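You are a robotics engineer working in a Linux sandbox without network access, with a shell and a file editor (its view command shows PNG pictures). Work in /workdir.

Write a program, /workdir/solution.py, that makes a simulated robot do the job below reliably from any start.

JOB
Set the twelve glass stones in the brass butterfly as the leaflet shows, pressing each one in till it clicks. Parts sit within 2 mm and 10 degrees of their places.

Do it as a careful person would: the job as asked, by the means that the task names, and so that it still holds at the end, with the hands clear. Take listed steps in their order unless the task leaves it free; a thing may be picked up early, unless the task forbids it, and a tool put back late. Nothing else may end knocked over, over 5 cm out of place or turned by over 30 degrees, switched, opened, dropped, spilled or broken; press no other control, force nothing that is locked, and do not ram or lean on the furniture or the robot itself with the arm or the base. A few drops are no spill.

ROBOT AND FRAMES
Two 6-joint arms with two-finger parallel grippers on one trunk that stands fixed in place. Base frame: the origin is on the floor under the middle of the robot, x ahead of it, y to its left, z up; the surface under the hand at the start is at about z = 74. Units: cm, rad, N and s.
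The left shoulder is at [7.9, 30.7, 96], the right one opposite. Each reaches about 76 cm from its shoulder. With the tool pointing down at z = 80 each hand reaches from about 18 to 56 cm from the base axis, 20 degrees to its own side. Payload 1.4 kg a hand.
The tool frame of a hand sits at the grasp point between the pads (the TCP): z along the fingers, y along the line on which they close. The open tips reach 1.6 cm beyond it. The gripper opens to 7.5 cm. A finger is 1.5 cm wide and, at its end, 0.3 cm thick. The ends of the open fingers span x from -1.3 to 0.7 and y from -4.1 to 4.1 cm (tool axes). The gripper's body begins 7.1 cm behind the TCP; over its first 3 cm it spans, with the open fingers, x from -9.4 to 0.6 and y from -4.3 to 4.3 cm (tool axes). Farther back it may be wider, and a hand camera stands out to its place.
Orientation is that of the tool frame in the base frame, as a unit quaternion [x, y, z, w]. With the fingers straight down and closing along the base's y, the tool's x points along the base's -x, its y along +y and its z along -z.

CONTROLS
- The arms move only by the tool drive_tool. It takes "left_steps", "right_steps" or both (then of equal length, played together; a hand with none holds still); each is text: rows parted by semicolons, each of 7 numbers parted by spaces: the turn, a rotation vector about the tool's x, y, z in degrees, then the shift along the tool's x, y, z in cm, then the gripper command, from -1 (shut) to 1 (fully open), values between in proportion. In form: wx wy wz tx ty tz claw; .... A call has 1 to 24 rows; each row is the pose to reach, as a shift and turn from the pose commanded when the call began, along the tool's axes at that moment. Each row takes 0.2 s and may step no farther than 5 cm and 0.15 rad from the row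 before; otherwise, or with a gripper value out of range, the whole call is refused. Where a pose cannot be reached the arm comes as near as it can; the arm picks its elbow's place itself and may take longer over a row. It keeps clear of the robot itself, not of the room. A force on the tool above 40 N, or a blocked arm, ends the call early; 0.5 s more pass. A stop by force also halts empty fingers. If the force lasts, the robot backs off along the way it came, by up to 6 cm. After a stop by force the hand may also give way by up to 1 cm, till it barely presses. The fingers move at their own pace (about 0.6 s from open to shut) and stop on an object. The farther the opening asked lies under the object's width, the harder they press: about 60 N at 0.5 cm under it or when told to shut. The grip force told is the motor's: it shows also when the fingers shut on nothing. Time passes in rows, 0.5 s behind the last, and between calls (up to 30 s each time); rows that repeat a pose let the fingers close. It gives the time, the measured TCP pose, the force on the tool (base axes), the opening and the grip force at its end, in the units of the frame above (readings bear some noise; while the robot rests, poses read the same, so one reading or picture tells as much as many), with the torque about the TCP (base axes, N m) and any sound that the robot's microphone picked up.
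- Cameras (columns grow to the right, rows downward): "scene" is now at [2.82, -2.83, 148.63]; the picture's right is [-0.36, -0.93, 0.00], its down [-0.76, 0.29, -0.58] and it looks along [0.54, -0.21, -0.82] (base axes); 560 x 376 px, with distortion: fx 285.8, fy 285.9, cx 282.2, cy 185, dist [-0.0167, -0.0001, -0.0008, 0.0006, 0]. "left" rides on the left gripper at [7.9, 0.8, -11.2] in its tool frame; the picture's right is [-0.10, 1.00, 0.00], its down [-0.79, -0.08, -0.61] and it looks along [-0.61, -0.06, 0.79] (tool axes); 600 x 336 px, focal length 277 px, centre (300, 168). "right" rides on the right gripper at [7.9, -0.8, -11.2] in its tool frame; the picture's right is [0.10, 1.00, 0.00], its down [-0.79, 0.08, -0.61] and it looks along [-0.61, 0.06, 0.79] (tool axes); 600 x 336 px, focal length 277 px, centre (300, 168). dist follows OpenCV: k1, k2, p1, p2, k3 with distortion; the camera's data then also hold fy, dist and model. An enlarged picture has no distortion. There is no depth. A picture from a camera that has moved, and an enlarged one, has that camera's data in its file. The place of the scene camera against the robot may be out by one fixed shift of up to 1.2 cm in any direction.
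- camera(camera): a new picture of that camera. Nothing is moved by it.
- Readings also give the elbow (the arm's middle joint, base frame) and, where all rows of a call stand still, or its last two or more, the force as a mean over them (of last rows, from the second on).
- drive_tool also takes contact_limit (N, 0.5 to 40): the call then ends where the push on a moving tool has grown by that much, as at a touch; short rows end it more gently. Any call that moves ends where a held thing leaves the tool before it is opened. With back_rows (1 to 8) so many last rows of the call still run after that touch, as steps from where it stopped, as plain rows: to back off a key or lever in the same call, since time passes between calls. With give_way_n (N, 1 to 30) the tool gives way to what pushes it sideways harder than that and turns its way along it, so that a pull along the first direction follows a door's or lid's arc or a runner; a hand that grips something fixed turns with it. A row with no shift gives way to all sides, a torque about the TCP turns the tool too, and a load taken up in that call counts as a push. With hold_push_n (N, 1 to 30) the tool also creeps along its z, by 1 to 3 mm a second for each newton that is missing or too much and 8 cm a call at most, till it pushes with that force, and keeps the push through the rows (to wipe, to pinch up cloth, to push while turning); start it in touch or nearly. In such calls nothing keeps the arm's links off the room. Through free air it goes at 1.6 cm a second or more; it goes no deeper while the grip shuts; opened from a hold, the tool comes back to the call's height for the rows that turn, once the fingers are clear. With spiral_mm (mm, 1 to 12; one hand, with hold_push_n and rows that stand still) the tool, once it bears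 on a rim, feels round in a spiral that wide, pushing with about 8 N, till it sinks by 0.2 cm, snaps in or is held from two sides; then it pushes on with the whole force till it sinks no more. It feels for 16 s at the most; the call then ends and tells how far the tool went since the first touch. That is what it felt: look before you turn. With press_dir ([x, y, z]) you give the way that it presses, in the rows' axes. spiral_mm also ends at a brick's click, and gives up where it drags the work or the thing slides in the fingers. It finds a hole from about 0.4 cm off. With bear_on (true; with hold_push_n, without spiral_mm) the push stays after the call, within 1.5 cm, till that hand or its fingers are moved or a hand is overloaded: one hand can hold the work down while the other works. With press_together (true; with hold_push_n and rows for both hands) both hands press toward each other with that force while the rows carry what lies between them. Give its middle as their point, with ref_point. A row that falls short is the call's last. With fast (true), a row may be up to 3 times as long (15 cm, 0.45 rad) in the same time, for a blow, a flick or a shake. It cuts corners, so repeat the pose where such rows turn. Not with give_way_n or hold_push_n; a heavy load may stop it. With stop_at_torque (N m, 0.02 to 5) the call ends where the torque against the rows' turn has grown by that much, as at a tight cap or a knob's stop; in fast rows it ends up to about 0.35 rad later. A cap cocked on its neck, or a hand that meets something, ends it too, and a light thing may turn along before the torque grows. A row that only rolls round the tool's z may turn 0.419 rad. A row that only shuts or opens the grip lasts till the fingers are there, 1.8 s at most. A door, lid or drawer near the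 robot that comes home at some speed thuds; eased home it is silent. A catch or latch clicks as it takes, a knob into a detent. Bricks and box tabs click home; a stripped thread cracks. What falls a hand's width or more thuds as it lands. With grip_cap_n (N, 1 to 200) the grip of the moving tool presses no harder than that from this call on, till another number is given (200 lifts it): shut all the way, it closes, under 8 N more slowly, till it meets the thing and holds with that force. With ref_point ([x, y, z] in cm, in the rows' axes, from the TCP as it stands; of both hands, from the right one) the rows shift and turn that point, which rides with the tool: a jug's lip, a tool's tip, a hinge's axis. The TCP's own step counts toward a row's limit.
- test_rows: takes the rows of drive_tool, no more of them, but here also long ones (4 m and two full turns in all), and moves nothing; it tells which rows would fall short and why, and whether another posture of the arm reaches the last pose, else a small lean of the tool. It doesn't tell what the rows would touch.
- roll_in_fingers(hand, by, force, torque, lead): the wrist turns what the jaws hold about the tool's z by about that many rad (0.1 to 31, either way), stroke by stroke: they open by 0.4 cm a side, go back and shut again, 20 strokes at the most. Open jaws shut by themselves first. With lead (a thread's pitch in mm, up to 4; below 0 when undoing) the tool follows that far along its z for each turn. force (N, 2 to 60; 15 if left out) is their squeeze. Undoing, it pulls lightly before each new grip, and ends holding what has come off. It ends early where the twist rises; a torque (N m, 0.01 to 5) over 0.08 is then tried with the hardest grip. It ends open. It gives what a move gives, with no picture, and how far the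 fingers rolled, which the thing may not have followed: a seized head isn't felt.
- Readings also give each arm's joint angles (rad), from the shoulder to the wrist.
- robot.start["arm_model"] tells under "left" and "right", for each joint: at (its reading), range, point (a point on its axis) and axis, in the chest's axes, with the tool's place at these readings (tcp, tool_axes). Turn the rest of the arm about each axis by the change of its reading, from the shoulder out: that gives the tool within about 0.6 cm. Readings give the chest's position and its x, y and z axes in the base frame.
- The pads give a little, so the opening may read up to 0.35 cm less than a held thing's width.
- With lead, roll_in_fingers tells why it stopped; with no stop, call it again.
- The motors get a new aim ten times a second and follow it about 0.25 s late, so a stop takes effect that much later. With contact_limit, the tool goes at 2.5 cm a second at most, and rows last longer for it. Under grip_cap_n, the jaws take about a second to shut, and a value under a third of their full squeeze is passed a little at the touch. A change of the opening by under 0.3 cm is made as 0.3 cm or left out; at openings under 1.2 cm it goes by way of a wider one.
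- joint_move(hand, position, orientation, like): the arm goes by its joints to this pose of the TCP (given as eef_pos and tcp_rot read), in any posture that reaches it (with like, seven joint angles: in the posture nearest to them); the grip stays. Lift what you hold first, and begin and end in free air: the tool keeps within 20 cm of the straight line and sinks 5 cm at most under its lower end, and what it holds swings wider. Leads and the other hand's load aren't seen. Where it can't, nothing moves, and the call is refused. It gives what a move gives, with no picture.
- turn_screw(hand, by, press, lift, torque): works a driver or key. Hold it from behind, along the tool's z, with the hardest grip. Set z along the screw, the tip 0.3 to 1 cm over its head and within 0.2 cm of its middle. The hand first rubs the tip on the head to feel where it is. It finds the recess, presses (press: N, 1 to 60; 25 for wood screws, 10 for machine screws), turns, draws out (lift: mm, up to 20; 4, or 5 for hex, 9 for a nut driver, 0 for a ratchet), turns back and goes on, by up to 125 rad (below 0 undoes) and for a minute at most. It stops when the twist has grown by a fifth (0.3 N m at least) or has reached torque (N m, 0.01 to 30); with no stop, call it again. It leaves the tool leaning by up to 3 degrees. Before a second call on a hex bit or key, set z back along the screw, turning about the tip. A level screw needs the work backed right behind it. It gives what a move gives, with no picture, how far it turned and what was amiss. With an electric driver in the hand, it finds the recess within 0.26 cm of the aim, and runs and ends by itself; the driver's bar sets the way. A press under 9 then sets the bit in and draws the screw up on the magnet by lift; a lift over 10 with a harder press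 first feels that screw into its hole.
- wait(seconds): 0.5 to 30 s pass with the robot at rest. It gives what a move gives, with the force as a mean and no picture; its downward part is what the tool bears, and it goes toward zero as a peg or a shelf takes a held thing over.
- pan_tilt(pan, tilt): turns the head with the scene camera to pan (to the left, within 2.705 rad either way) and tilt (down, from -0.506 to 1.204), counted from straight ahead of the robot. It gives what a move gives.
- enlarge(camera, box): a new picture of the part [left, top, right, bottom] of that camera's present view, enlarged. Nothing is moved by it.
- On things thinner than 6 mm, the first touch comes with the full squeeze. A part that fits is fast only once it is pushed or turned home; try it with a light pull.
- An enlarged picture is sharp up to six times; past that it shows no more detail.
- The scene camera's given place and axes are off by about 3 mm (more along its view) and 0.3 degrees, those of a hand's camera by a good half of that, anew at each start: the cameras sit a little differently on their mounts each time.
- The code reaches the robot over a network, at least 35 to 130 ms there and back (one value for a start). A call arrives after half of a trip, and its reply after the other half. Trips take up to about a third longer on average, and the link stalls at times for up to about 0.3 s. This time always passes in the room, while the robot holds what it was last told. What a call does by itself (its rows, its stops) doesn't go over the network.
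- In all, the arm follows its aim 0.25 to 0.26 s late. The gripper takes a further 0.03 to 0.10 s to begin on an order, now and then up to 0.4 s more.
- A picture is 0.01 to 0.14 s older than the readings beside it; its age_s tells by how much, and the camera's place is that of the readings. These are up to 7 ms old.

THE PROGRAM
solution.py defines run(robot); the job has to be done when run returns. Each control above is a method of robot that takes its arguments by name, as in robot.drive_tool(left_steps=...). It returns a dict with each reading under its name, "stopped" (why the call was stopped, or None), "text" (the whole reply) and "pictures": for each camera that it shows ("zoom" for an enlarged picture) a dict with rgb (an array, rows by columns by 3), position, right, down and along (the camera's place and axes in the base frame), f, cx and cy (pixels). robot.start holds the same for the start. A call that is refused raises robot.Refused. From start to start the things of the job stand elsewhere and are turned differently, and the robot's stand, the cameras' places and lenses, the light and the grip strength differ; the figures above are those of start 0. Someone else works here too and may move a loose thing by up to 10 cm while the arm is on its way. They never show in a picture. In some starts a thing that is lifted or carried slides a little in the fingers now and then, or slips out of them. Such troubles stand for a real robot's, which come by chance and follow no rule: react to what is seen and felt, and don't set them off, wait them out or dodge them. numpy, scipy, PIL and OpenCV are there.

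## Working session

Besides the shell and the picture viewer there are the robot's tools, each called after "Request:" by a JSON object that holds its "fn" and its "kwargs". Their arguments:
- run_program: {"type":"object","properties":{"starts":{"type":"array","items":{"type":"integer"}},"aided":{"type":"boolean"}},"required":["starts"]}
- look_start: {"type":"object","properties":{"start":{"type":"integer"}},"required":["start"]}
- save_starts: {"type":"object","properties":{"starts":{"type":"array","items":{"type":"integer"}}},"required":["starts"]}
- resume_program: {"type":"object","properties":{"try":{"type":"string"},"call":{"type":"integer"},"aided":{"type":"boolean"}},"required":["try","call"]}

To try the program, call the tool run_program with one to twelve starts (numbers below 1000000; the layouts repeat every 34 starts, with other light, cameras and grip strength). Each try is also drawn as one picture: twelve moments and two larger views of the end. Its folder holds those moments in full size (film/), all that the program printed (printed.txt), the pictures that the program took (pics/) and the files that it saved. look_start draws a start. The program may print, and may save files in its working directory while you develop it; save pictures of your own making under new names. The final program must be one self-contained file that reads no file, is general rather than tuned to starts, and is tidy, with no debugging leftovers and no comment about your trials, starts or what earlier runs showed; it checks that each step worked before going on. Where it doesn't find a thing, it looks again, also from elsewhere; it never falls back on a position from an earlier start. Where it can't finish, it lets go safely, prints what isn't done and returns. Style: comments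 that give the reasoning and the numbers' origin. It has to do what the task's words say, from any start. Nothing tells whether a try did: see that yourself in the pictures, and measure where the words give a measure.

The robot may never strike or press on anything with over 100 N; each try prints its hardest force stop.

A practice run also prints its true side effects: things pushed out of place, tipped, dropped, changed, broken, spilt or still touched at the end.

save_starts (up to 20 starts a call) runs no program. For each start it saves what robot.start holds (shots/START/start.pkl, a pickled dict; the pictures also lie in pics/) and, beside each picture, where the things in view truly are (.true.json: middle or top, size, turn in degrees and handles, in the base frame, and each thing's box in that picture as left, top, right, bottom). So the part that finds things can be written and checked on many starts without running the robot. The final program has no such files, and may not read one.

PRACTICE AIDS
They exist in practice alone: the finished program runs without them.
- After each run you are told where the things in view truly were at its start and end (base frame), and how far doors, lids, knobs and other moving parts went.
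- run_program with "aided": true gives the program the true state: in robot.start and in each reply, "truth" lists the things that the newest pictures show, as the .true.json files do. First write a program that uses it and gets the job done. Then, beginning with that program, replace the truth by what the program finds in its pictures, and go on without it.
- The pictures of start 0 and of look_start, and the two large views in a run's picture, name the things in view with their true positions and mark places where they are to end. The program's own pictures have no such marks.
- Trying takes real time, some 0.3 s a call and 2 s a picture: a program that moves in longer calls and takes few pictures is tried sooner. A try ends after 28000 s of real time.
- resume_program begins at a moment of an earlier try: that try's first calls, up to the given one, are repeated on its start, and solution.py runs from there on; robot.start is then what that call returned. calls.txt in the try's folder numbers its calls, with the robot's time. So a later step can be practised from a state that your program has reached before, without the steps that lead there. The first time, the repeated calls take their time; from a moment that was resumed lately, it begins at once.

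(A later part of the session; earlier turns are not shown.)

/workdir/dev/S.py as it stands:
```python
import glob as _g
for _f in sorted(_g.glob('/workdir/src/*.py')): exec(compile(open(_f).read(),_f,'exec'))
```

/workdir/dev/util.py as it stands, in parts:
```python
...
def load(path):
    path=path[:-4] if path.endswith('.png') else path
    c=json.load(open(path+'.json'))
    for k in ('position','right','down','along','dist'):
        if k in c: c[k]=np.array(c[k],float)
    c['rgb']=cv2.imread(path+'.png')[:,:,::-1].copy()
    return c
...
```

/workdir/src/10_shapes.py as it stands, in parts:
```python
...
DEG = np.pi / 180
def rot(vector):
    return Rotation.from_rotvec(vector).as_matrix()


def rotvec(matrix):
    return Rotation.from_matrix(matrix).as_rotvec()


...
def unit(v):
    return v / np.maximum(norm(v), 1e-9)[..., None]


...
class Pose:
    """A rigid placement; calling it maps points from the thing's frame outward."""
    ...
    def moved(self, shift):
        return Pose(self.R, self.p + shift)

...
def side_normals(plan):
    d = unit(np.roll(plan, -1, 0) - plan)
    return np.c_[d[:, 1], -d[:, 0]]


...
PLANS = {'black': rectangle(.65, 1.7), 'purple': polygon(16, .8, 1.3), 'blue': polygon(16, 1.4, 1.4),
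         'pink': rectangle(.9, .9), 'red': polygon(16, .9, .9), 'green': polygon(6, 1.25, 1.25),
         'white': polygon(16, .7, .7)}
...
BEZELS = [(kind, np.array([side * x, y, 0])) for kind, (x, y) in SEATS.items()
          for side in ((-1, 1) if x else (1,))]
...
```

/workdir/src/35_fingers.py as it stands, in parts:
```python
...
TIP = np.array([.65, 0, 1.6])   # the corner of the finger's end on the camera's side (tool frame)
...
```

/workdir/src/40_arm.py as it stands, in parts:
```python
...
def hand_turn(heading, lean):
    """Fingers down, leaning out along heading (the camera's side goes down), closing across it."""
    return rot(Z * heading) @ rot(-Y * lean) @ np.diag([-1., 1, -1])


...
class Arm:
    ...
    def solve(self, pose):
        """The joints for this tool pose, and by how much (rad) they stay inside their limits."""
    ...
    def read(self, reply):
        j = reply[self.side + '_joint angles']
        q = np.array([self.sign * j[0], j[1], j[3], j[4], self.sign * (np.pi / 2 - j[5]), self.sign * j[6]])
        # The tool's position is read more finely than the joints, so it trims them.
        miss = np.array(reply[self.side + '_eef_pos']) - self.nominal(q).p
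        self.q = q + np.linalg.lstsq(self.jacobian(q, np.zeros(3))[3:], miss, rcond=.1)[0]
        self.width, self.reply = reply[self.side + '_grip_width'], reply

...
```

```bash
cd /workdir; cat dev/reach.py | head -12; cat > dev/t11.py <<'E'
exec(open('dev/t9.py').read().split("np.set_print")[0])
AL=Arm(rb,'left')
def things(s): return json.load(open(f'shots/{s}/pics/000_scene.true.json'))['things']
def heads(k):
    n=side_normals(PLANS[k]); a=np.arctan2(n[:,1],n[:,0])-np.pi/2
    return np.arange(4)*np.pi/2 if k=='purple' else a
def need(F,k,seat,q3min):
    P=F(seat); best=(99,)
    for arm in (A,AL):
        b=np.arctan2(*(P-arm.base)[1::-1])
        for h in heads(k)+rotvec(F.R)[2]:
            if np.cos(h-b)<.3: continue
            for lean in range(10,min(best[0],70),2):
                R=hand_turn(h,lean*DEG); q,m=arm.solve(Pose(R,P+Z*.4-R@TIP-(.6-.55*lean/45)*rot(Z*h)@X))
                if m>0 and q[2]>q3min: best=(lean,arm.side[0]); break
    return best
for s in range(34):
    b=[t for t in things(s) if 'butterfly' in t['name']][0]; F=Pose(rot(Z*b['yaw']*DEG),np.array(b['centre'])+[0,0,.1])
    if F.p[0]<52: continue
    o='%2d %s %4d '%(s,b['centre'][:2],b['yaw'])
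    for pull,q3 in ((0,.55),(0,.8),(4.5,.8)):
        d=unit((F.p-(A.base if F.p[1]<0 else AL.base)*[1,.5,1])*[1,1,0]); n=sorted(need(F.moved(-pull*d),k,seat,q3) for k,seat in BEZELS)
        o+=' | '+' '.join('%d%s'%x if len(x)>1 else '--' for x in n[-4:])
    print(o)
E
python3 dev/t11.py
```

```text
import sys; sys.path.insert(0,'dev')
from lib0 import *
import json
def things(s):
    T={}
    for c in ['scene','left','right']:
        for t in json.load(open(f'shots/{s}/pics/000_{c}.true.json'))['things']: T[(t['name'],tuple(t['centre']))]=t
    return list(T.values())
def minlean(P,heads):
    best=99,None
    for side in ('left','right'):
        for h in heads:
 0 [63.3, -16.1]  -91  | 36r 36r 38r 50r | 40r 40r 42r 54r | 28r 30r 32r 42r
 2 [55.5, -16.0]   99  | 16r 18r 22r 26r | 20r 22r 26r 28r | 10r 12r 16r 20r
 4 [52.2, -19.1]  -89  | 10r 10r 10r 20r | 12r 14r 14r 22r | 10r 10r 10r 12r
 5 [55.5, 3.8] -105  | 24l 24r 26r 30l | 26l 28r 30r 32l | 16l 20r 20r 22l
 6 [63.4, -20.3]   90  | 32r 34r 38r 42r | 36r 38r 40r 46r | 24r 28r 30r 36r
 8 [55.1, -25.2]   87  | 10r 14r 18r 22r | 14r 16r 20r 24r | 10r 10r 10r 16r
10 [60.4, 0.0]  -98  | 36l 36r 40l 42l | 40l 40r 42l 46l | 28r 30r 32l 34l
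11 [56.2, -18.3]  -93  | 18r 20r 20r 30r | 22r 22r 24r 34r | 12r 12r 14r 24r
13 [53.6, -8.0]  -90  | 18r 22l 22r 32l | 20r 26l 26r 36l | 10r 16r 18l 28l
14 [54.0, 5.4]  101  | 18l 20l 26l 36r | 22l 24l 30l 38r | 10r 12l 20l 28l
15 [55.1, -19.2]   87  | 12r 16r 18r 24r | 14r 20r 20r 28r | 10r 10r 10r 18r
16 [61.1, -14.6] -105  | 28r 34r 38r 54r | 32r 38r 42r 60r | 20r 28r 32r 46r
17 [55.9, -7.1]  -95  | 22r 28l 28r 38l | 26r 32l 32r 42l | 14r 22l 22r 32l
19 [55.3, -4.3]    7  | 28r 32r 40r 42l | 32r 34r 44r 46l | 22r 24r 32r 36l
21 [59.0, -13.1]  -88  | 28r 28r 30r 40r | 30r 32r 34r 44r | 20r 22r 24r 34r
23 [58.6, -13.0]  -90  | 26r 28r 30r 40r | 30r 32r 34r 44r | 20r 22r 24r 34r
25 [58.3, -13.8]   91  | 22r 26r 28r 36r | 26r 30r 30r 38r | 16r 20r 20r 28r
26 [64.0, 2.2]   91  | 46l 46r 48l 52r | 50l 50r 52l 56r | 38l 40l 40r 46r
27 [58.1, 4.8]  -84  | 30l 30r 36r 40r | 34l 34r 38l 44r | 22l 26r 28l 34r
28 [55.0, -17.9]  -78  | 14r 14r 22r 22r | 18r 18r 24r 26r | 10r 10r 14r 16r
29 [53.9, -13.0] -100  | 12r 20r 22r 34r | 14r 22r 26r 38r | 10r 12r 16r 26r
30 [59.5, -7.7]   83  | 30r 30r 36r 44r | 34r 34r 38r 48r | 24r 24r 28r 38r
31 [52.0, -8.4]  102  | 12r 18r 20r 26r | 16r 20r 22r 28r | 10r 10r 12r 20r
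```

```bash
cd /workdir && ls && wc -l src/*.py dev/*.py && cat src/10_shapes.py src/20_views.py
```

```text
dev
mk.sh
mont.py
pics
runs
shots
solution.py
src
start0
v
  107 src/10_shapes.py
  196 src/20_views.py
  134 src/30_stones.py
   26 src/35_fingers.py
  189 src/40_arm.py
   72 src/50_bench.py
    2 dev/S.py
   29 dev/e1.py
   43 dev/e2.py
   29 dev/e3.py
   17 dev/e4.py
   26 dev/e5.py
   87 dev/lib0.py
   29 dev/reach.py
   20 dev/t1.py
   11 dev/t10.py
   24 dev/t11.py
   45 dev/t2.py
   34 dev/t3.py
   18 dev/t3b.py
   25 dev/t4.py
   32 dev/t5.py
   18 dev/t6.py
   22 dev/t7.py
   31 dev/t8.py
   25 dev/t9.py
   35 dev/util.py
  106 dev/vis0.py
   21 dev/x0.py
   75 dev/x1.py
   32 dev/x2.py
 1560 total
import cv2
import numpy as np
from scipy.interpolate import CubicSpline
from scipy.optimize import least_squares
from scipy.spatial.transform import Rotation

# ---------------------------------------------------------------- geometry (cm, rad)

X, Y, Z = np.eye(3)
DEG = np.pi / 180


def rot(vector):
    return Rotation.from_rotvec(vector).as_matrix()


def rotvec(matrix):
    return Rotation.from_matrix(matrix).as_rotvec()


def norm(v):
    return np.linalg.norm(v, axis=-1)


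def unit(v):
    return v / np.maximum(norm(v), 1e-9)[..., None]


def dot(a, b):
    return np.sum(a * b, -1)


def ramp(value, low, high):
    """0 at low, 1 at high, linear between."""
    return np.clip((value - low) / (high - low), 0, 1)


def lifted(points, height):
    """Plane points as space points."""
    return np.c_[points, np.broadcast_to(height, len(points))]


class Pose:
    """A rigid placement; calling it maps points from the thing's frame outward."""

    def __init__(self, R=np.eye(3), p=(0, 0, 0)):
        self.R, self.p = np.array(R, float), np.array(p, float)

    def __call__(self, points):
        return np.asarray(points) @ self.R.T + self.p

    def __matmul__(self, other):
        return Pose(self.R @ other.R, self(other.p))

    @property
    def inv(self):
        return Pose(self.R.T, -self.p @ self.R)

    def moved(self, shift):
        return Pose(self.R, self.p + shift)

    def turned(self, vector, pivot):
        R = rot(vector)
        return Pose(R @ self.R, R @ (self.p - pivot) + pivot)


def polygon(n, a, b):
    t = 2 * np.pi * np.arange(n) / n
    return np.c_[a * np.cos(t), b * np.sin(t)]


def rectangle(a, b):
    return np.array([[a, -b], [a, b], [-a, b], [-a, -b]])


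def side_normals(plan):
    d = unit(np.roll(plan, -1, 0) - plan)
    return np.c_[d[:, 1], -d[:, 0]]


def grown(plan, by):
    n = side_normals(plan)
    m = np.roll(n, 1, 0)
    return plan + by * (n + m) / (1 + dot(n, m))[:, None]


# ---------------------------------------------------------------- the parts

PLANS = {'black': rectangle(.65, 1.7), 'purple': polygon(16, .8, 1.3), 'blue': polygon(16, 1.4, 1.4),
         'pink': rectangle(.9, .9), 'red': polygon(16, .9, .9), 'green': polygon(6, 1.25, 1.25),
         'white': polygon(16, .7, .7)}
SEATS = {'black': (0, -2.75), 'purple': (0, 2.27), 'blue': (5.22, 3.27), 'pink': (9.34, 6.28),
         'red': (9.34, 2.47), 'green': (4.43, -3.55), 'white': (6.84, -6.67)}
BEZELS = [(kind, np.array([side * x, y, 0])) for kind, (x, y) in SEATS.items()
          for side in ((-1, 1) if x else (1,))]
PLATE, RIM, GAP, WALL = .42, .30, .05, .17
BORDER = np.array([
    (0, -6.42), (.35, -6.03), (.71, -5.07), (.81, -4.85), (1.21, -4.65), (1.47, -4.73), (1.7, -5.02),
    (2.44, -6.31), (3.78, -7.9), (4.72, -8.57), (6.06, -9.04), (7.01, -8.98), (7.88, -8.54),
    (8.71, -7.73), (9.27, -6.24), (9.18, -4.74), (8.5, -3.05), (7.41, -1.86), (6.65, -1.37),
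    (6.29, -1.18), (6.08, -1.02), (6.12, -.43), (6.64, -.21), (7.89, .07), (9.3, .46), (10.23, .89),
    (11.35, 2.2), (11.72, 3.46), (11.9, 5.53), (11.65, 7.49), (11.07, 8.5), (10.03, 8.89),
    (8.68, 8.83), (7.08, 8.38), (4.67, 7.11), (2.55, 5.15), (1.84, 4.02), (1.56, 3.65), (1.13, 3.6),
    (.64, 4.58), (.45, 5.46), (.66, 5.87), (.47, 6.58), (0, 6.76)])
VEINS = np.array([[(1.6, 2.65), (4.02, 6.06), (7.64, 7.67)], [(6.86, 3.87), (8.54, 4.36), (11.05, 4.37)],
                  [(1.85, .26), (5.99, .75), (9.85, .86)], [(1.85, -.76), (5.53, -1.55), (8.34, -3.96)],
                  [(2, -4.35), (3.62, -6.57), (5.66, -8.29)]])


# ---------------------------------------------------------------- pictures and edge fitting

class View:
    """A picture without distortion and the camera that took it."""

    def __init__(self, picture):
        self.rgb = np.asarray(picture['rgb'], np.float32)
        u, _, v = np.linalg.svd(np.stack([picture[k] for k in ('right', 'down', 'along')], 1))
        self.pose = Pose(u @ v, picture['position'])
        self.f = picture['f']
        self.centre = np.array([picture['cx'], picture['cy']]) - .5   # whole numbers at pixel middles
        self.size = np.array(self.rgb.shape[1::-1])

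    def project(self, points):
        local = self.pose.inv(points)
        return self.centre + self.f * local[..., :2] / np.maximum(local[..., 2:], .1)

    def ray(self, pixel):
        return unit(self.pose.R @ np.r_[(pixel - self.centre) / self.f, 1])

    def scale(self, points):
        """Pixels per cm at these points."""
        return self.f / np.maximum(self.pose.inv(points)[..., 2], 1)

    def holds(self, pixels, margin=3):
        return np.all((pixels > margin) & (pixels < self.size - 1 - margin), -1)

    def sample(self, pixels):
        pixels = pixels.astype(np.float32)
        return cv2.remap(self.rgb, pixels[..., 0], pixels[..., 1], cv2.INTER_LINEAR,
                         borderMode=cv2.BORDER_REPLICATE)


class Scan:
    """Colour profiles across model edges, and the place along each where the edge really is."""

    STEPS = np.arange(-15, 16)

    def __init__(self, view, pose, points, tangents, towards, reach):
        self.view, self.points = view, points
        self.pixels = view.project(pose(points))
        along = unit(view.project(pose(points + .01 * tangents)) - self.pixels)
        across = np.c_[-along[:, 1], along[:, 0]]
        way = view.project(pose(points + .01 * towards)) - self.pixels
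        self.across = across * np.where(dot(way, across) < 0, -1, 1)[:, None]
        self.scale = view.scale(pose(points))
        self.step = np.maximum(reach * self.scale, 3) / 10
        grid = self.pixels[:, None] + (self.STEPS * self.step[:, None])[..., None] * self.across[:, None]
        spread = (np.maximum(1, .07 * self.scale)[:, None] * along)[:, None]
        self.colours = sum(view.sample(grid + k * spread) for k in (-1, -.5, 0, .5, 1)) / 5

    @staticmethod
    def rise(values):
        """The step in a profile at each of its 27 inner samples."""
        return (values[:, 4:] + values[:, 3:-1] - values[:, 1:-3] - values[:, :-4]) / 2

    def choose(self, response, merit):
        """Take the peak of response with the most merit (0 to 1); nearer ones are favoured."""
        middle = response[:, 1:-1]
        peak = (middle >= response[:, 2:]) & (middle > response[:, :-2])
        steps = self.STEPS[3:-3]
        j = np.argmax(peak * merit[:, 1:-1] * np.exp(-.5 * (steps / 9) ** 2), 1)
        i = np.arange(len(j))
        a, b, c = response[i, j], response[i, j + 1], response[i, j + 2]
        offset = (steps[j] + peak[i, j] * .5 * (a - c) / np.minimum(a - 2 * b + c, -1e-6)) * self.step
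        self.found = self.pixels + offset[:, None] * self.across
        self.weight = merit[i, j + 1] * peak[i, j] * self.view.holds(self.found)
        self.sigma = np.maximum(4 * self.step, .7)
        return self

    def misses(self, pose):
        return dot(self.found - self.view.project(pose(self.points)), self.across)

    def agreement(self, pose):
        return self.weight / (1 + (self.misses(pose) / self.sigma) ** 2)


def align(scans, pose, prior, firmness, pivot):
    """Robust Gauss-Newton steps that lay the model's edges on the found ones.

    firmness is the inverse covariance of the prior: turns, then shifts of the model's point pivot.
    """
    for _ in range(3):
        centre = pose(pivot)
        H = firmness.copy()
        g = firmness @ np.r_[rotvec(prior.R @ pose.R.T), prior(pivot) - centre]
        for scan in scans:
            view, points, miss = scan.view, pose(scan.points), scan.misses(pose)
            local = view.pose.inv(points)
            slope = np.c_[scan.across, -dot(scan.across, local[:, :2]) / local[:, 2]]
            slope = (view.f / local[:, 2:] * slope) @ view.pose.R.T
            J = np.c_[np.cross(points - centre, slope), slope]
            weight = scan.weight / (scan.sigma * (1 + (miss / scan.sigma) ** 2)) ** 2
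            H += J.T @ (J * weight[:, None])
            g += J.T @ (weight * miss)
        step = np.linalg.solve(H, g)
        pose = pose.turned(step[:3], centre).moved(step[3:])
    return pose


def firm(turn, shift):
    """A prior from its standard deviations (one or three of each)."""
    return np.diag(1 / np.r_[np.ones(3) * turn, np.ones(3) * shift] ** 2)


# ---------------------------------------------------------------- seeing the butterfly

def brassness(rgb):
    """About 0.7 on brass, 0.25 on the bead board, 0.1 or less on the table and on stones."""
    low = np.minimum(rgb[..., 0], rgb[..., 1])
    return (low - rgb[..., 2]) / (low + 15)


class Butterfly:
    """The edges of the butterfly in its own frame: outline, engraved lines and bezel walls."""

    OUTLINE, LINE, BEZEL = range(3)

    def __init__(self):
        loop = np.r_[BORDER, BORDER[-2:0:-1] * [-1, 1], BORDER[:1]]
        length = np.r_[0, np.cumsum(norm(np.diff(loop, axis=0)))]
        curve = CubicSpline(length, loop, bc_type='periodic')
        t = np.linspace(0, length[-1], 400, endpoint=False)
        self.outward = unit(curve(t, 1)) @ [[0, -1], [1, 0]]
        self.outline = curve(t) + .26 * self.outward
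        lines, across = [curve(t)], [self.outward]
        for vein in np.r_[VEINS, VEINS * [-1, 1]]:
            for a, b in zip(vein, vein[1:]):
                lines.append(np.linspace(a, b, int(norm(b - a) / .25))[1:-1])
                across.append(np.tile(unit(b - a) @ [[0, -1], [1, 0]], (len(lines[-1]), 1)))
        self.lines, self.across = np.concatenate(lines), np.concatenate(across)
        self.walls = []
        for kind, seat in BEZELS:
            inner = grown(PLANS[kind], GAP) + seat[:2]
            count = -(-24 // len(inner))
            share = ((np.arange(count) + .5) / count)[:, None]
            faces = [(plan[:, None] * (1 - share) + np.roll(plan, -1, 0)[:, None] * share).reshape(-1, 2)
                     for plan in (inner, grown(inner, WALL))]
            self.walls.append((inner, *faces, np.repeat(side_normals(inner), count, 0)))

    def edges(self, eye, fine):
        """Points, plane normals, ways to the brighter side and sorts of the edges seen from eye."""
        parts = []

        def add(sort, points, height, normals, towards, keep=slice(None)):
            parts.append([a[keep] for a in (lifted(points, height), normals, towards,
                                            np.full(len(points), sort))])

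        # The plate's edge is rounded: its silhouette lies low on the near side, high on the far.
        near = dot(unit(eye[:2] - self.outline), self.outward)
        add(self.OUTLINE, self.outline, -.17 - .1 * near, self.outward, lifted(-self.outward, 0))
        if fine:
            add(self.LINE, self.lines, 0, self.across, lifted(self.across, 0))
            for plan, inner, outer, normals in self.walls:
                # A wall shows as a dark band: its outer face on the near side, its inner on the far.
                near = dot(eye[:2] - outer, normals) > 0
                foot = np.where(near[:, None], outer, inner)
                over = foot + (eye[:2] - foot) * RIM / eye[2]
                wide = np.abs(dot(over - foot, normals)) > .05
                sides = side_normals(plan)
                clear = near | np.all(over @ sides.T < dot(sides, plan) - .03, 1)
                up = np.tile(Z, (len(foot), 1))
                add(self.BEZEL, foot, RIM, normals, up, wide)
                add(self.BEZEL, foot, 0, normals, -up, wide & clear)
        return [np.concatenate(a) for a in zip(*parts)]

    def scan(self, view, pose, reach):
        points, normals, towards, sort = self.edges(pose.inv(view.pose.p), reach < .3)
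        keep = view.holds(view.project(pose(points)), -reach * 20) & (view.pose.inv(pose(points))[:, 2] > 4)
        if not keep.any():
            return None
        sort = sort[keep, None]
        scan = Scan(view, pose, points[keep], np.cross(Z, lifted(normals[keep], 0)), towards[keep], reach)
        brass, light = brassness(scan.colours), np.log(scan.colours[..., 0] + 15)
        before, after = brass[:, :-4], brass[:, 4:]
        # The black fingers against brass must not pass for the outline.
        lit = scan.colours[:, :-4].min(-1) > .3 * scan.colours[:, 4:, 1]
        outline = Scan.rise(np.clip(brass, .1, .65)) / .55 * lit * (after > .35)
        sides = np.pad(light, ((0, 0), (2, 2)), 'edge')
        line = 4 * (np.minimum(sides[:, :-8], sides[:, 8:]) - light[:, 2:-2])
        response = np.where(sort == self.LINE, line, 2 * Scan.rise(light))
        merit = ramp(response, .06, .5) * (np.minimum(before, after) > .35)
        response = np.where(sort == self.LINE, -light[:, 2:-2], response)
        scan.sort = sort[:, 0]
        return scan.choose(np.where(sort == self.OUTLINE, outline, response),
                           np.where(sort == self.OUTLINE, ramp(outline, .1, .4) * (.3 if reach < .2 else 1), merit))

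    def fit(self, views, pose, reaches, firmness, pivot=np.zeros(3)):
        """The pose that suits the views, searched within ever smaller reaches, and its support."""
        prior, scans = pose, []
        for reach in reaches:
            scans = [s for s in (self.scan(view, pose, reach) for view in views) if s]
            pose = align(scans, pose, prior, firmness, pivot)
        return pose, sum(s.agreement(pose).sum() for s in scans), scans
```

```bash
cd /workdir && cat src/30_stones.py src/35_fingers.py
```

```text
# ---------------------------------------------------------------- seeing the stones

TALL = 1.4
TIERS = [(0, 1), (.95, 1), (1.225, .845), (TALL, .563)]
MIDDLE = Z * TALL / 2
HUES = {'blue': (222, 32, .2, .4), 'purple': (290, 40, .15, .3), 'pink': (343, 26, .18, .3),
        'red': (0, 20, .4, .55), 'green': (120, 55, .18, .33)}


def likeness(kind, rgb, ground):
    """How much each pixel looks like this kind of stone (0 to 1); ground is the surroundings' brightness."""
    hue, strength, value = np.moveaxis(cv2.cvtColor(np.float32(rgb), cv2.COLOR_RGB2HSV), -1, 0)
    if kind == 'black':
        return ramp(value / ground, .7, .45) * ramp(strength, .75, .5)
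    if kind == 'white':
        return ramp(strength, .5, .3) * ramp(value / ground, .4, .7)
    middle, width, pale, strong = HUES[kind]
    return ramp(np.abs((hue - middle + 180) % 360 - 180), width, .6 * width) * ramp(strength, pale, strong)


def contrast(rgb):
    """Colours on a log scale, so that a step counts alike in light and shade."""
    return np.log(rgb + 20)


class Stone:
    """A stone's shape: a prism under a two-tier crown, its origin in the middle of its flat foot."""

    def __init__(self, kind, tiers=TIERS):
        self.kind, self.plan = kind, PLANS[kind]
        n = len(self.plan)
        self.period = 2 * np.pi / (2 if kind in ('black', 'purple') else n)
        self.corners = np.concatenate([lifted(self.plan * size, z) for z, size in tiers])
        self.radius = norm(self.plan).max()
        faces = [list(range(n))[::-1], list(range(3 * n, 4 * n))]
        faces += [[t + i, t + (i + 1) % n, t + n + (i + 1) % n, t + n + i]
                  for t in (0, n, 2 * n) for i in range(n)]
        a, b, c = self.corners[[f[:3] for f in faces]].transpose(1, 0, 2)
        self.normals = unit(np.cross(b - a, c - a))
        self.levels = dot(self.normals, a)
        edges = {}
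        for k, face in enumerate(faces):
            for ends in zip(face, face[1:] + face[:1]):
                edges.setdefault(tuple(sorted(ends)), []).append(k)
        self.ends, self.faces = self.corners[list(edges)], np.array(list(edges.values()))
        span = self.ends[:, 1] - self.ends[:, 0]
        counts = np.maximum(np.round(norm(span) / .28), 1).astype(int)
        self.edge = np.repeat(np.arange(len(span)), counts)
        share = np.concatenate([(np.arange(k) + .5) / k for k in counts])
        self.points = self.ends[self.edge, 0] + share[:, None] * span[self.edge]
        self.tangents = unit(span)[self.edge]

    def facing(self, eye):
        """For each edge, how many of its two faces look at eye: 1 on the silhouette, 2 inside it."""
        return (self.normals @ eye > self.levels)[self.faces].sum(1)

    def scan(self, view, pose, reach, ground):
        seen = self.facing(pose.inv(view.pose.p))[self.edge]
        keep = seen == 1 if reach > .2 else seen > 0
        outward = self.normals[self.faces[self.edge[keep]]].sum(1)
        scan = Scan(view, pose, self.points[keep], self.tangents[keep], outward, reach)
        scan.silhouette = seen[keep] == 1
        step = norm(Scan.rise(contrast(scan.colours)))
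        like = likeness(self.kind, scan.colours, ground)
        inside = np.maximum.accumulate(like[:, ::-1], 1)[:, ::-1]
        bounds = .5 + .5 * inside[:, :-4] - .4 * like[:, 4:] * (self.kind != 'white')
        merit = ramp(step, .02, .2) ** .5 * np.where(scan.silhouette[:, None], bounds, .6)
        return scan.choose(step, merit)

    def fit(self, view, pose, reaches, firmness, prior=None):
        """The pose that suits the view, and how well: the length of found edge less that of missing."""
        ground = np.percentile(view.rgb[::8, ::8].max(-1), 60)
        prior = prior or pose
        for reach in reaches:
            scan = self.scan(view, pose, reach, ground)
            pose = align([scan], pose, prior, firmness, MIDDLE)
        agreement = scan.agreement(pose)
        score = np.sum(agreement - np.where(scan.silhouette, .3, .15)) / np.sum(scan.silhouette)
        return pose, score, scan

    def attitudes(self):
        """Orientations about 25 degrees apart, those of a stone on its foot, side or crown among them."""
        turns = np.linspace(0, self.period, max(1, round(self.period / (15 * DEG))), endpoint=False)
        for tilt, count in ((0, 1), (22, 6), (45, 10), (67, 12), (90, 18), (135, 8), (180, 1)):
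            for heading in np.linspace(0, 2 * np.pi, count, endpoint=False):
                for turn in turns:
                    yield rot(Z * heading) @ rot(Y * tilt * DEG) @ rot(Z * turn)

    def template(self, view, pose, zoom):
        """The stone as edge directions and area, drawn round its middle with zoom times the view's scale."""
        half = int((self.radius + .8) * view.scale(pose(MIDDLE)) * zoom)
        image = np.zeros((2 * half + 1, 2 * half + 1, 3), np.float32)
        ends = (view.project(pose(self.ends)) - view.project(pose(MIDDLE))) * zoom + half
        seen = self.facing(pose.inv(view.pose.p))
        d = ends[:, 1] - ends[:, 0]
        angle = 2 * np.arctan2(d[:, 0], -d[:, 1])
        for sort, weight in ((2, .25), (1, 1)):
            for (a, b), t in zip(np.int32(ends[seen == sort] * 16), angle[seen == sort]):
                cv2.line(image, a, b, (weight * np.cos(t), weight * np.sin(t), 0), 1, cv2.LINE_8, 4)
        area = np.zeros(image.shape[:2], np.float32)
        cv2.fillConvexPoly(area, cv2.convexHull(np.int32(ends.reshape(-1, 2) * 16)), 1, cv2.LINE_8, 4)
        ring = cv2.dilate(area, np.ones((5, 5))) - area
        image[..., :2] /= norm(d[seen == 1]).sum()
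        image[..., 2] = (area / area.sum() - ring / ring.sum()) * (.3 if self.kind == 'white' else 1)
        return image

    def evidence(self, rgb, ground):
        """What templates are matched with: the direction (doubled) of colour edges, and the likeness."""
        smooth = cv2.GaussianBlur(contrast(rgb), (0, 0), .8)
        gx, gy = (cv2.Sobel(smooth, -1, *axes) / 8 for axes in ((1, 0), (0, 1)))
        edges = np.dstack([dot(gx, gx) - dot(gy, gy), 2 * dot(gx, gy)]) / (dot(gx, gx) + dot(gy, gy) + .03 ** 2)[..., None]
        return np.dstack([edges, likeness(self.kind, rgb, ground)]).astype(np.float32)

    def find(self, view, near, within):
        """The pose of a stone whose middle is within so many cm of near, however it lies, and its score."""
        scale, pixel = view.scale(near), view.project(near)
        zoom = 12 / scale
        side = 2 * int((within + self.radius + .9) * 12) + 1
        warp = np.c_[np.eye(2) * zoom, side // 2 - pixel * zoom]
        patch = cv2.warpAffine(cv2.GaussianBlur(view.rgb, (0, 0), .35 / zoom), warp, (side, side),
                               borderMode=cv2.BORDER_REPLICATE)
        evidence = self.evidence(patch, np.percentile(patch.max(-1), 60))
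        guesses = []
        for R in self.attitudes():
            match = cv2.matchTemplate(evidence, self.template(view, Pose(R, near - R @ MIDDLE), zoom), cv2.TM_CCORR)
            _, best, _, place = cv2.minMaxLoc(match)
            ray = view.ray(pixel + (np.array(place) - len(match) // 2) / zoom)
            middle = view.pose.p + ray * (near[2] - view.pose.p[2]) / ray[2]
            guesses.append((best + .06 * (abs(R[2, 2]) > .99), Pose(R, middle - R @ MIDDLE)))
        guesses.sort(key=lambda guess: -guess[0])
        fits = [self.fit(view, pose, (.2, .15, .1, .07, .07), firm(.15, [1, 1, .5])) for _, pose in guesses[:20]]
        return max(fits, key=lambda fit: fit[1] + .05 * (fit[0].R[2, 2] > .99))


# ---------------------------------------------------------------- seeing the fingers

TIP = np.array([.65, 0, 1.6])   # the corner of the finger's end on the camera's side (tool frame)


def see_fingers(views, width):
    """The tool's true pose in the frame of these hand views, from the dark outline of the fingertips."""
    points, tangents, outward = [], [], []
    for side in (-1, 1):
        back = np.linspace([TIP[0], width / 2 + .31, 1.2], [TIP[0], width / 2 + .66, -1.1], 12)
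        end = np.linspace([TIP[0], width / 2 + .06, 1.39], [TIP[0], width / 2 + .18, 1.39], 6)
        for line, out in ((back, side * Y), (end, Z)):
            points += list(line * [1, side, 1])
            tangents += [unit(line[1] - line[0]) * [1, side, 1]] * len(line)
            outward += [out] * len(line)
    pose = Pose()
    for reach in (.5, .4, .3, .15, .1):
        scans = [Scan(view, pose, *map(np.array, (points, tangents, outward)), reach) for view in views]
        for scan in scans:
            light = scan.colours.mean(-1)
            step = Scan.rise(light)
            scan.choose(step, ramp(step / (light[:, :-4] + 20), .1, .6))
        pose = align(scans, pose, Pose(), firm(.001, .25), TIP)
    return pose, np.mean([scan.agreement(pose).mean() for scan in scans])
```

```bash
cd /workdir && cat src/40_arm.py src/50_bench.py dev/x0.py
```

```text
# ---------------------------------------------------------------- an arm

def hand_turn(heading, lean):
    """Fingers down, leaning out along heading (the camera's side goes down), closing across it."""
    return rot(Z * heading) @ rot(-Y * lean) @ np.diag([-1., 1, -1])


def between(a, b, share):
    return Pose(a.R @ rot(share * rotvec(a.R.T @ b.R)), a.p + share * (b.p - a.p))


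def eased(count):
    """Shares of a move, row by row, that slow down towards its end."""
    return np.sin(np.arange(1, count + 1) / count * np.pi / 2)


class Stopped(Exception):
    """The robot ended a move early."""


class Arm:
    UPPER, FORE, ELBOW, WRIST, HAND = 26.41, 25.22, .24, 7.39, np.array([4.4, 0, 16.64])
    LOW = np.array([-2.55, -1.5, .3, -1.5, -1.5, -2.02])
    HIGH = np.array([2.55, 2.02, 3.0, 1.5, 1.5, 2.02])
    SPRING = np.array([8000, 8000, 8000, 1000, 1000, 1000])   # N cm per rad
    SLACK = np.array([.0042, .014, .008, .007, .0065, .009])

    def __init__(self, robot, side):
        self.robot, self.side, self.sign = robot, side, 1 if side == 'right' else -1
        self.base = np.array([6, -30 * self.sign, 96])
        self.offsets, self.shift, self.mount = np.zeros(6), np.zeros(3), Pose()
        self.calibrated = False
        self.read(robot.start)
        self.aim, self.opening, self.synced = self.q.copy(), 7.5, True
        self.lens = View(robot.start['pictures'][side])
        self.camera = self.nominal(self.q).inv @ self.lens.pose

    # -- kinematics

    def nominal(self, q):
        out = np.array([np.cos(q[0]), np.sin(q[0]), 0])
        across = np.array([-out[1], out[0], 0])
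        upper, fore, wrist = (np.sin(t) * out + np.cos(t) * Z for t in (q[1], q[1] + q[2] - self.ELBOW, q[1:4].sum()))
        z = np.cos(q[4]) * wrist + np.sin(q[4]) * across
        x = np.cross(across, wrist)
        x = np.cos(q[5]) * x + np.sin(q[5]) * np.cross(z, x)
        R = np.stack([x, np.cross(z, x), z], 1)
        return Pose(R, self.base + 2 * out + self.UPPER * upper + self.FORE * fore + self.WRIST * wrist + R @ self.HAND)

    def tool(self, q):
        return self.nominal(q + self.offsets).moved(self.shift)

    @property
    def pose(self):
        return self.tool(self.q)

    def solve(self, pose):
        """The joints for this tool pose, and by how much (rad) they stay inside their limits."""
        x, _, z = pose.R.T
        centre = pose.p - self.shift - pose.R @ self.HAND - self.base
        azimuth = np.arctan2(centre[1], centre[0])
        out = np.array([np.cos(azimuth), np.sin(azimuth), 0])
        across = np.array([-out[1], out[0], 0])
        wrist = unit(z - (z @ across) * across)
        reach = centre - self.WRIST * wrist - 2 * out
        cosine = (reach @ reach - self.UPPER ** 2 - self.FORE ** 2) / (2 * self.UPPER * self.FORE)
        bend = np.arccos(np.clip(cosine, -1, 1))
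        shoulder = np.arctan2(reach @ out, reach[2]) - np.arctan2(self.FORE * np.sin(bend), self.UPPER + self.FORE * np.cos(bend))
        pitch = np.arctan2(wrist @ out, wrist[2]) % (2 * np.pi) - shoulder - bend - self.ELBOW
        level = np.cross(across, wrist)
        q = np.array([azimuth, shoulder, bend + self.ELBOW, pitch, np.arcsin(np.clip(z @ across, -1, 1)),
                      np.arctan2(x @ np.cross(z, level), x @ level)]) - self.offsets
        margin = min(np.min(q - self.LOW), np.min(self.HIGH - q)) - max(0, cosine - 1)
        return np.clip(q, self.LOW, self.HIGH), margin

    def jacobian(self, q, point):
        """Turn and shift (rows) of a point of the tool for a unit turn of each joint (columns)."""
        pose = self.tool(q)
        near = [self.tool(q + 1e-4 * e) for e in np.eye(6)]
        return np.array([np.r_[rotvec(p.R @ pose.R.T), p(point) - pose(point)] for p in near]).T / 1e-4

    # -- moving

    def read(self, reply):
        j = reply[self.side + '_joint angles']
        q = np.array([self.sign * j[0], j[1], j[3], j[4], self.sign * (np.pi / 2 - j[5]), self.sign * j[6]])
        # The tool's position is read more finely than the joints, so it trims them.
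        miss = np.array(reply[self.side + '_eef_pos']) - self.nominal(q).p
        self.q = q + np.linalg.lstsq(self.jacobian(q, np.zeros(3))[3:], miss, rcond=.1)[0]
        self.width, self.reply = reply[self.side + '_grip_width'], reply

    def drive(self, aims, opening=None):
        """Play joint aims, one a row; steps too long for a row are divided."""
        self.opening = self.opening if opening is None else float(np.clip(opening, 0, 7.5))
        rows, last = [], self.aim
        for aim in aims:
            a, b = self.nominal(last), self.nominal(aim)
            count = int(max(norm(b.p - a.p) / 4, norm(rotvec(a.R.T @ b.R)) / .12, np.abs(aim - last).max() / .15)) + 1
            rows += [last + (aim - last) * (i + 1) / count for i in range(count)]
            last = aim
        for first in range(0, len(rows), 24):
            start = self.nominal(self.aim).inv
            steps = [start @ self.nominal(aim) for aim in rows[first:first + 24]]
            text = ';'.join(' '.join(f'{v:.4f}' for v in (*rotvec(s.R) / DEG, *s.p, self.opening / 3.75 - 1)) for s in steps)
            self.read(self.robot.drive_tool(**{self.side + '_steps': text}))
            self.aim = rows[first:first + 24][-1]
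            if self.reply['stopped']:
                self.aim, self.synced = self.q.copy(), False
                raise Stopped(self.reply['stopped'])

    def follow(self, path, opening=None):
        """Go along joint postures; each joint is aimed ahead by what its friction holds back."""
        path = np.array([self.q, *path])
        ahead = self.SLACK * np.tanh((path[1:] - path[np.maximum(np.arange(len(path) - 1) - 3, 0)]) / .002)
        self.drive(path[1:] + ahead, opening)

    def line(self, goal, step=1.5, opening=None):
        """Go straight to goal at about step cm a row."""
        start = self.pose
        count = int(1.57 * max(norm(goal.p - start.p) / step, norm(rotvec(start.R.T @ goal.R)) / .07)) + 2
        self.follow([self.solve(between(start, goal, share))[0] for share in eased(count)], opening)

    def travel(self, goal, height, opening=None):
        """Go to goal by way of the given height, which the TCP keeps while the arm swings."""
        if self.pose.p[2] < height - 1:
            self.line(self.pose.moved(Z * (height - self.pose.p[2])), 2.5)
        above = goal.moved(Z * max(0, height - goal.p[2]))
        start, end, low = self.q, self.solve(above)[0], min(height, self.pose.p[2])
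        path = []
        for share in eased(int(np.abs(end - start).max() / .07) + 2):
            q = start + share * (end - start)
            for _ in range(3):
                q[1] -= max(0, low - self.tool(q).p[2]) / 50
            path.append(q)
        self.follow(path, opening)
        if goal.p[2] < height:
            self.line(goal, 2)

    def settle(self, goal, point=TIP, within=(.15, .05, .07), tries=6):
        """Bring the tool's point to its place in goal: within so many cm (radial, across, up)."""
        last = np.zeros(6)
        for attempt in range(tries + 1):
            pose = self.pose
            error = np.r_[rotvec(goal.R @ pose.R.T), goal(point) - pose(point)]
            axes = rot(Z * self.q[0]).T
            bad = np.abs(axes @ error[3:]) > within
            if attempt == tries or not (bad.any() or abs(error[2]) > .008 or norm(error[:2]) > .03):
                return not bad.any()
            # Elbow and wrist pitch jump by millimetres when they break free, so they rest while the
            # radial error is small; the other four joints creep finely.
            free = np.ones(6) if bad[0] or norm(error[:2]) > .03 else np.array([1, 1, 0, 0, 1, 1])
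            weigh = np.diag([3, 3, 10, 1 if free.all() else 0, 1, 1]) @ np.kron(np.eye(2), axes)
            J = weigh @ self.jacobian(self.q, point) * free
            change = np.linalg.solve(J.T @ J + np.diag([.5, .5, 5, 5, 5, .5]), J.T @ weigh @ error)
            way = np.sign(change) * (np.abs(change) > .0004)
            lead = np.where(way * last > 0, way * np.clip(way * (self.aim - self.q), .7 * self.SLACK, 2.5 * self.SLACK),
                            way * .85 * self.SLACK)
            aim, last = self.q + change + lead, way
            self.drive([self.aim + (aim - self.aim) * share for share in eased(4)])

    def pushing(self, goal, force, point):
        """The aim at which the joint springs hold the tool at goal while its point exerts force (N)."""
        q = self.solve(goal)[0]
        torque = self.jacobian(q, point)[3:].T @ force
        return q + torque / self.SPRING + self.SLACK * np.tanh(torque / self.SPRING / self.SLACK)

    def grip(self, opening):
        self.drive([self.aim] * 2, opening)

    # -- looking

    def look(self, point=None, half=None):
        """A hand picture, whole or so many cm to each side of point, placed in the world."""
        box = zoom_box(self.lens, self.pose @ self.mount @ self.camera, point, half)
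        view = View(self.robot.enlarge(camera=self.side, box=box)['pictures']['zoom'])
        view.pose = self.pose @ self.mount @ self.nominal(self.q).inv @ view.pose
        return view


def zoom_box(lens, pose, point, half):
    """The part of a camera's picture, in its own proportions, that shows half cm round point."""
    if point is None:
        return [0, 0, *map(int, lens.size)]
    lens.pose = pose
    reach = lens.size / 2 * np.clip(half * lens.scale(point) / (lens.size[1] / 2), 1 / 6, 1)
    middle = np.clip(lens.project(point), reach, lens.size - reach)
    return [int(round(v)) for v in (*(middle - reach), *(middle + reach))]


# ---------------------------------------------------------------- the bench

class Bench:
    def __init__(self, robot):
        self.robot, self.shape = robot, Butterfly()
        self.stones = {kind: Stone(kind) for kind in PLANS}
        self.arms = [Arm(robot, 'right'), Arm(robot, 'left')]
        self.fly, self.table, self.lens = None, 74., None

    def park(self, arm):
        arm.travel(Pose(hand_turn(-1.1 * arm.sign, 0), [18, -55 * arm.sign, 98]), self.table + 18)

    def look(self, point=None, half=None):
        box = zoom_box(self.lens, self.lens.pose, point, half)
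        return View(self.robot.enlarge(camera='scene', box=box)['pictures']['zoom'])

    def find_butterfly(self):
        self.robot.pan_tilt(pan=-.22, tilt=1.0)
        self.lens = View(self.robot.camera(camera='scene')['pictures']['scene'])
        view = self.look()
        grid = np.stack(np.meshgrid(np.arange(15, 90, .5), np.arange(-60, 50, .5), [self.table]), -1)[:, :, 0]
        brass = ramp(brassness(view.sample(view.project(grid))), .35, .55)
        guesses = []
        for yaw in np.arange(0, 360, 5) * DEG:
            shape = np.zeros((71, 71), np.float32)
            cv2.fillPoly(shape, [np.int32(self.shape.outline @ rot(Z * yaw)[:2, :2].T * 2 + 35.5)], 1)
            template = (2 * shape - cv2.dilate(shape, np.ones((7, 7)))) / shape.sum()
            _, best, _, (column, row) = cv2.minMaxLoc(cv2.matchTemplate(brass, template, cv2.TM_CCORR))
            guesses.append((best, Pose(rot(Z * yaw), grid[row + 35, column + 35] + Z * PLATE)))
        best, pose = max(guesses, key=lambda guess: guess[0])
        pose, support, _ = self.shape.fit([self.look(pose.p, 13)], pose, (1.2, .8, .5, .3, .2, .15, .15), firm([.003, .003, .1], 1.5))
        self.fly = Pose(rot(Z * rotvec(pose.R)[2]), pose.p)
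        self.table = pose.p[2] - PLATE
        return best, support

    def see_butterfly(self, views, rough=False):
        if not rough:
            return self.shape.fit(views, self.fly, (.7, .45, .28, .2, .12, .08), firm(.03, .5))[:2]
        fits = [self.shape.fit(views, self.fly.moved([x, y, 0]), (2, 1.5, 1, .7, .5, .28, .2, .12, .1), firm(.07, 1.5))[:2]
                for x, y in ((0, 0), (2, 0), (-2, 0), (0, 2), (0, -2))]
        return max(fits, key=lambda fit: fit[1])

    def calibrate(self, arm):
        sights, views = [], []
        toward = self.fly.p - arm.base
        bearing, out = np.arctan2(toward[1], toward[0]), unit(toward * [1, 1, 0])
        for turn, lean, back, height in ((0, 20, 8, 16), (-45, 25, 4, 10), (0, 35, 16, 11), (45, 25, 4, 10), (0, 5, 7, 9)):
            goal = Pose(hand_turn(bearing + turn * DEG, lean * DEG))
            goal.p = self.fly.p - out * back + Z * height - goal.R[:, 2] * [5, 5, 0]
            while arm.solve(goal)[1] < .2 and (goal.p - arm.base) @ out > 25:
                goal.p -= out
            arm.travel(goal, self.table + 9, 7.5)
            view = arm.look()
            seen, support = self.see_butterfly([view], rough=True)
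            view.pose = arm.mount.inv @ arm.pose.inv @ view.pose
            views.append(view)
            if support > 120:
                sights.append((arm.q, self.fly @ seen.inv @ arm.pose @ arm.mount))
            fingers, agreement = see_fingers(views, arm.width)
            arm.mount = fingers.inv

            def misses(x):
                pairs = [(arm.nominal(q + x[:6]).moved(x[6:]) @ arm.mount, true) for q, true in sights]
                return np.concatenate([np.r_[rotvec(a.R @ b.R.T) / .003, (a.p - b.p) / .15] for a, b in pairs]
                                      + [x[:6] / [.012, .012, .012, .04, .04, .04], x[6:] / .7])

            best = least_squares(misses, np.r_[arm.offsets, arm.shift], loss='soft_l1')
            arm.offsets, arm.shift = best.x[:6], best.x[6:]
            print(arm.side, int(support), round(agreement, 2), (best.x[:6] / DEG).round(1), best.x[6:].round(2), arm.mount.p.round(2), round(np.abs(best.fun[:-9]).max(), 1))
        arm.calibrated = True

import pickle
np.set_printoptions(precision=2,suppress=True,linewidth=160)
class Log:
    def __init__(s,robot): s.r=robot; s.start=robot.start; s.Refused=robot.Refused; s.log=[]; s.n=0; s.truth=robot.start.get('truth')
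    def __getattr__(s,name):
        f=getattr(s.r,name)
        def g(**k):
            r=f(**k); s.n+=1
            if r.get('pictures'): s.truth=r.get('truth')
            s.log.append((name,k,{a:b for a,b in r.items() if a!='pictures'},list(r.get('pictures',{}))))
            e=extra(r)
            if e and name=='drive_tool': print('   >>',s.n,e)
            return r
        return g
    def save(s): pickle.dump(s.log,open('log.pkl','wb'))
def extra(r): return [l for l in r['text'].split('\n') if l and not l.startswith(('left_','right_','chest','head','time_s','right joints','left joints'))]
def near(T,name,p):
    c=[t for t in T if name in t['name']]
    return min(c,key=lambda t:np.linalg.norm(np.array(t['centre'])[:2]-np.array(p)[:2])) if c else None
def kind_of(t): return [k for k in PLANS if k in t['name']][0]
```

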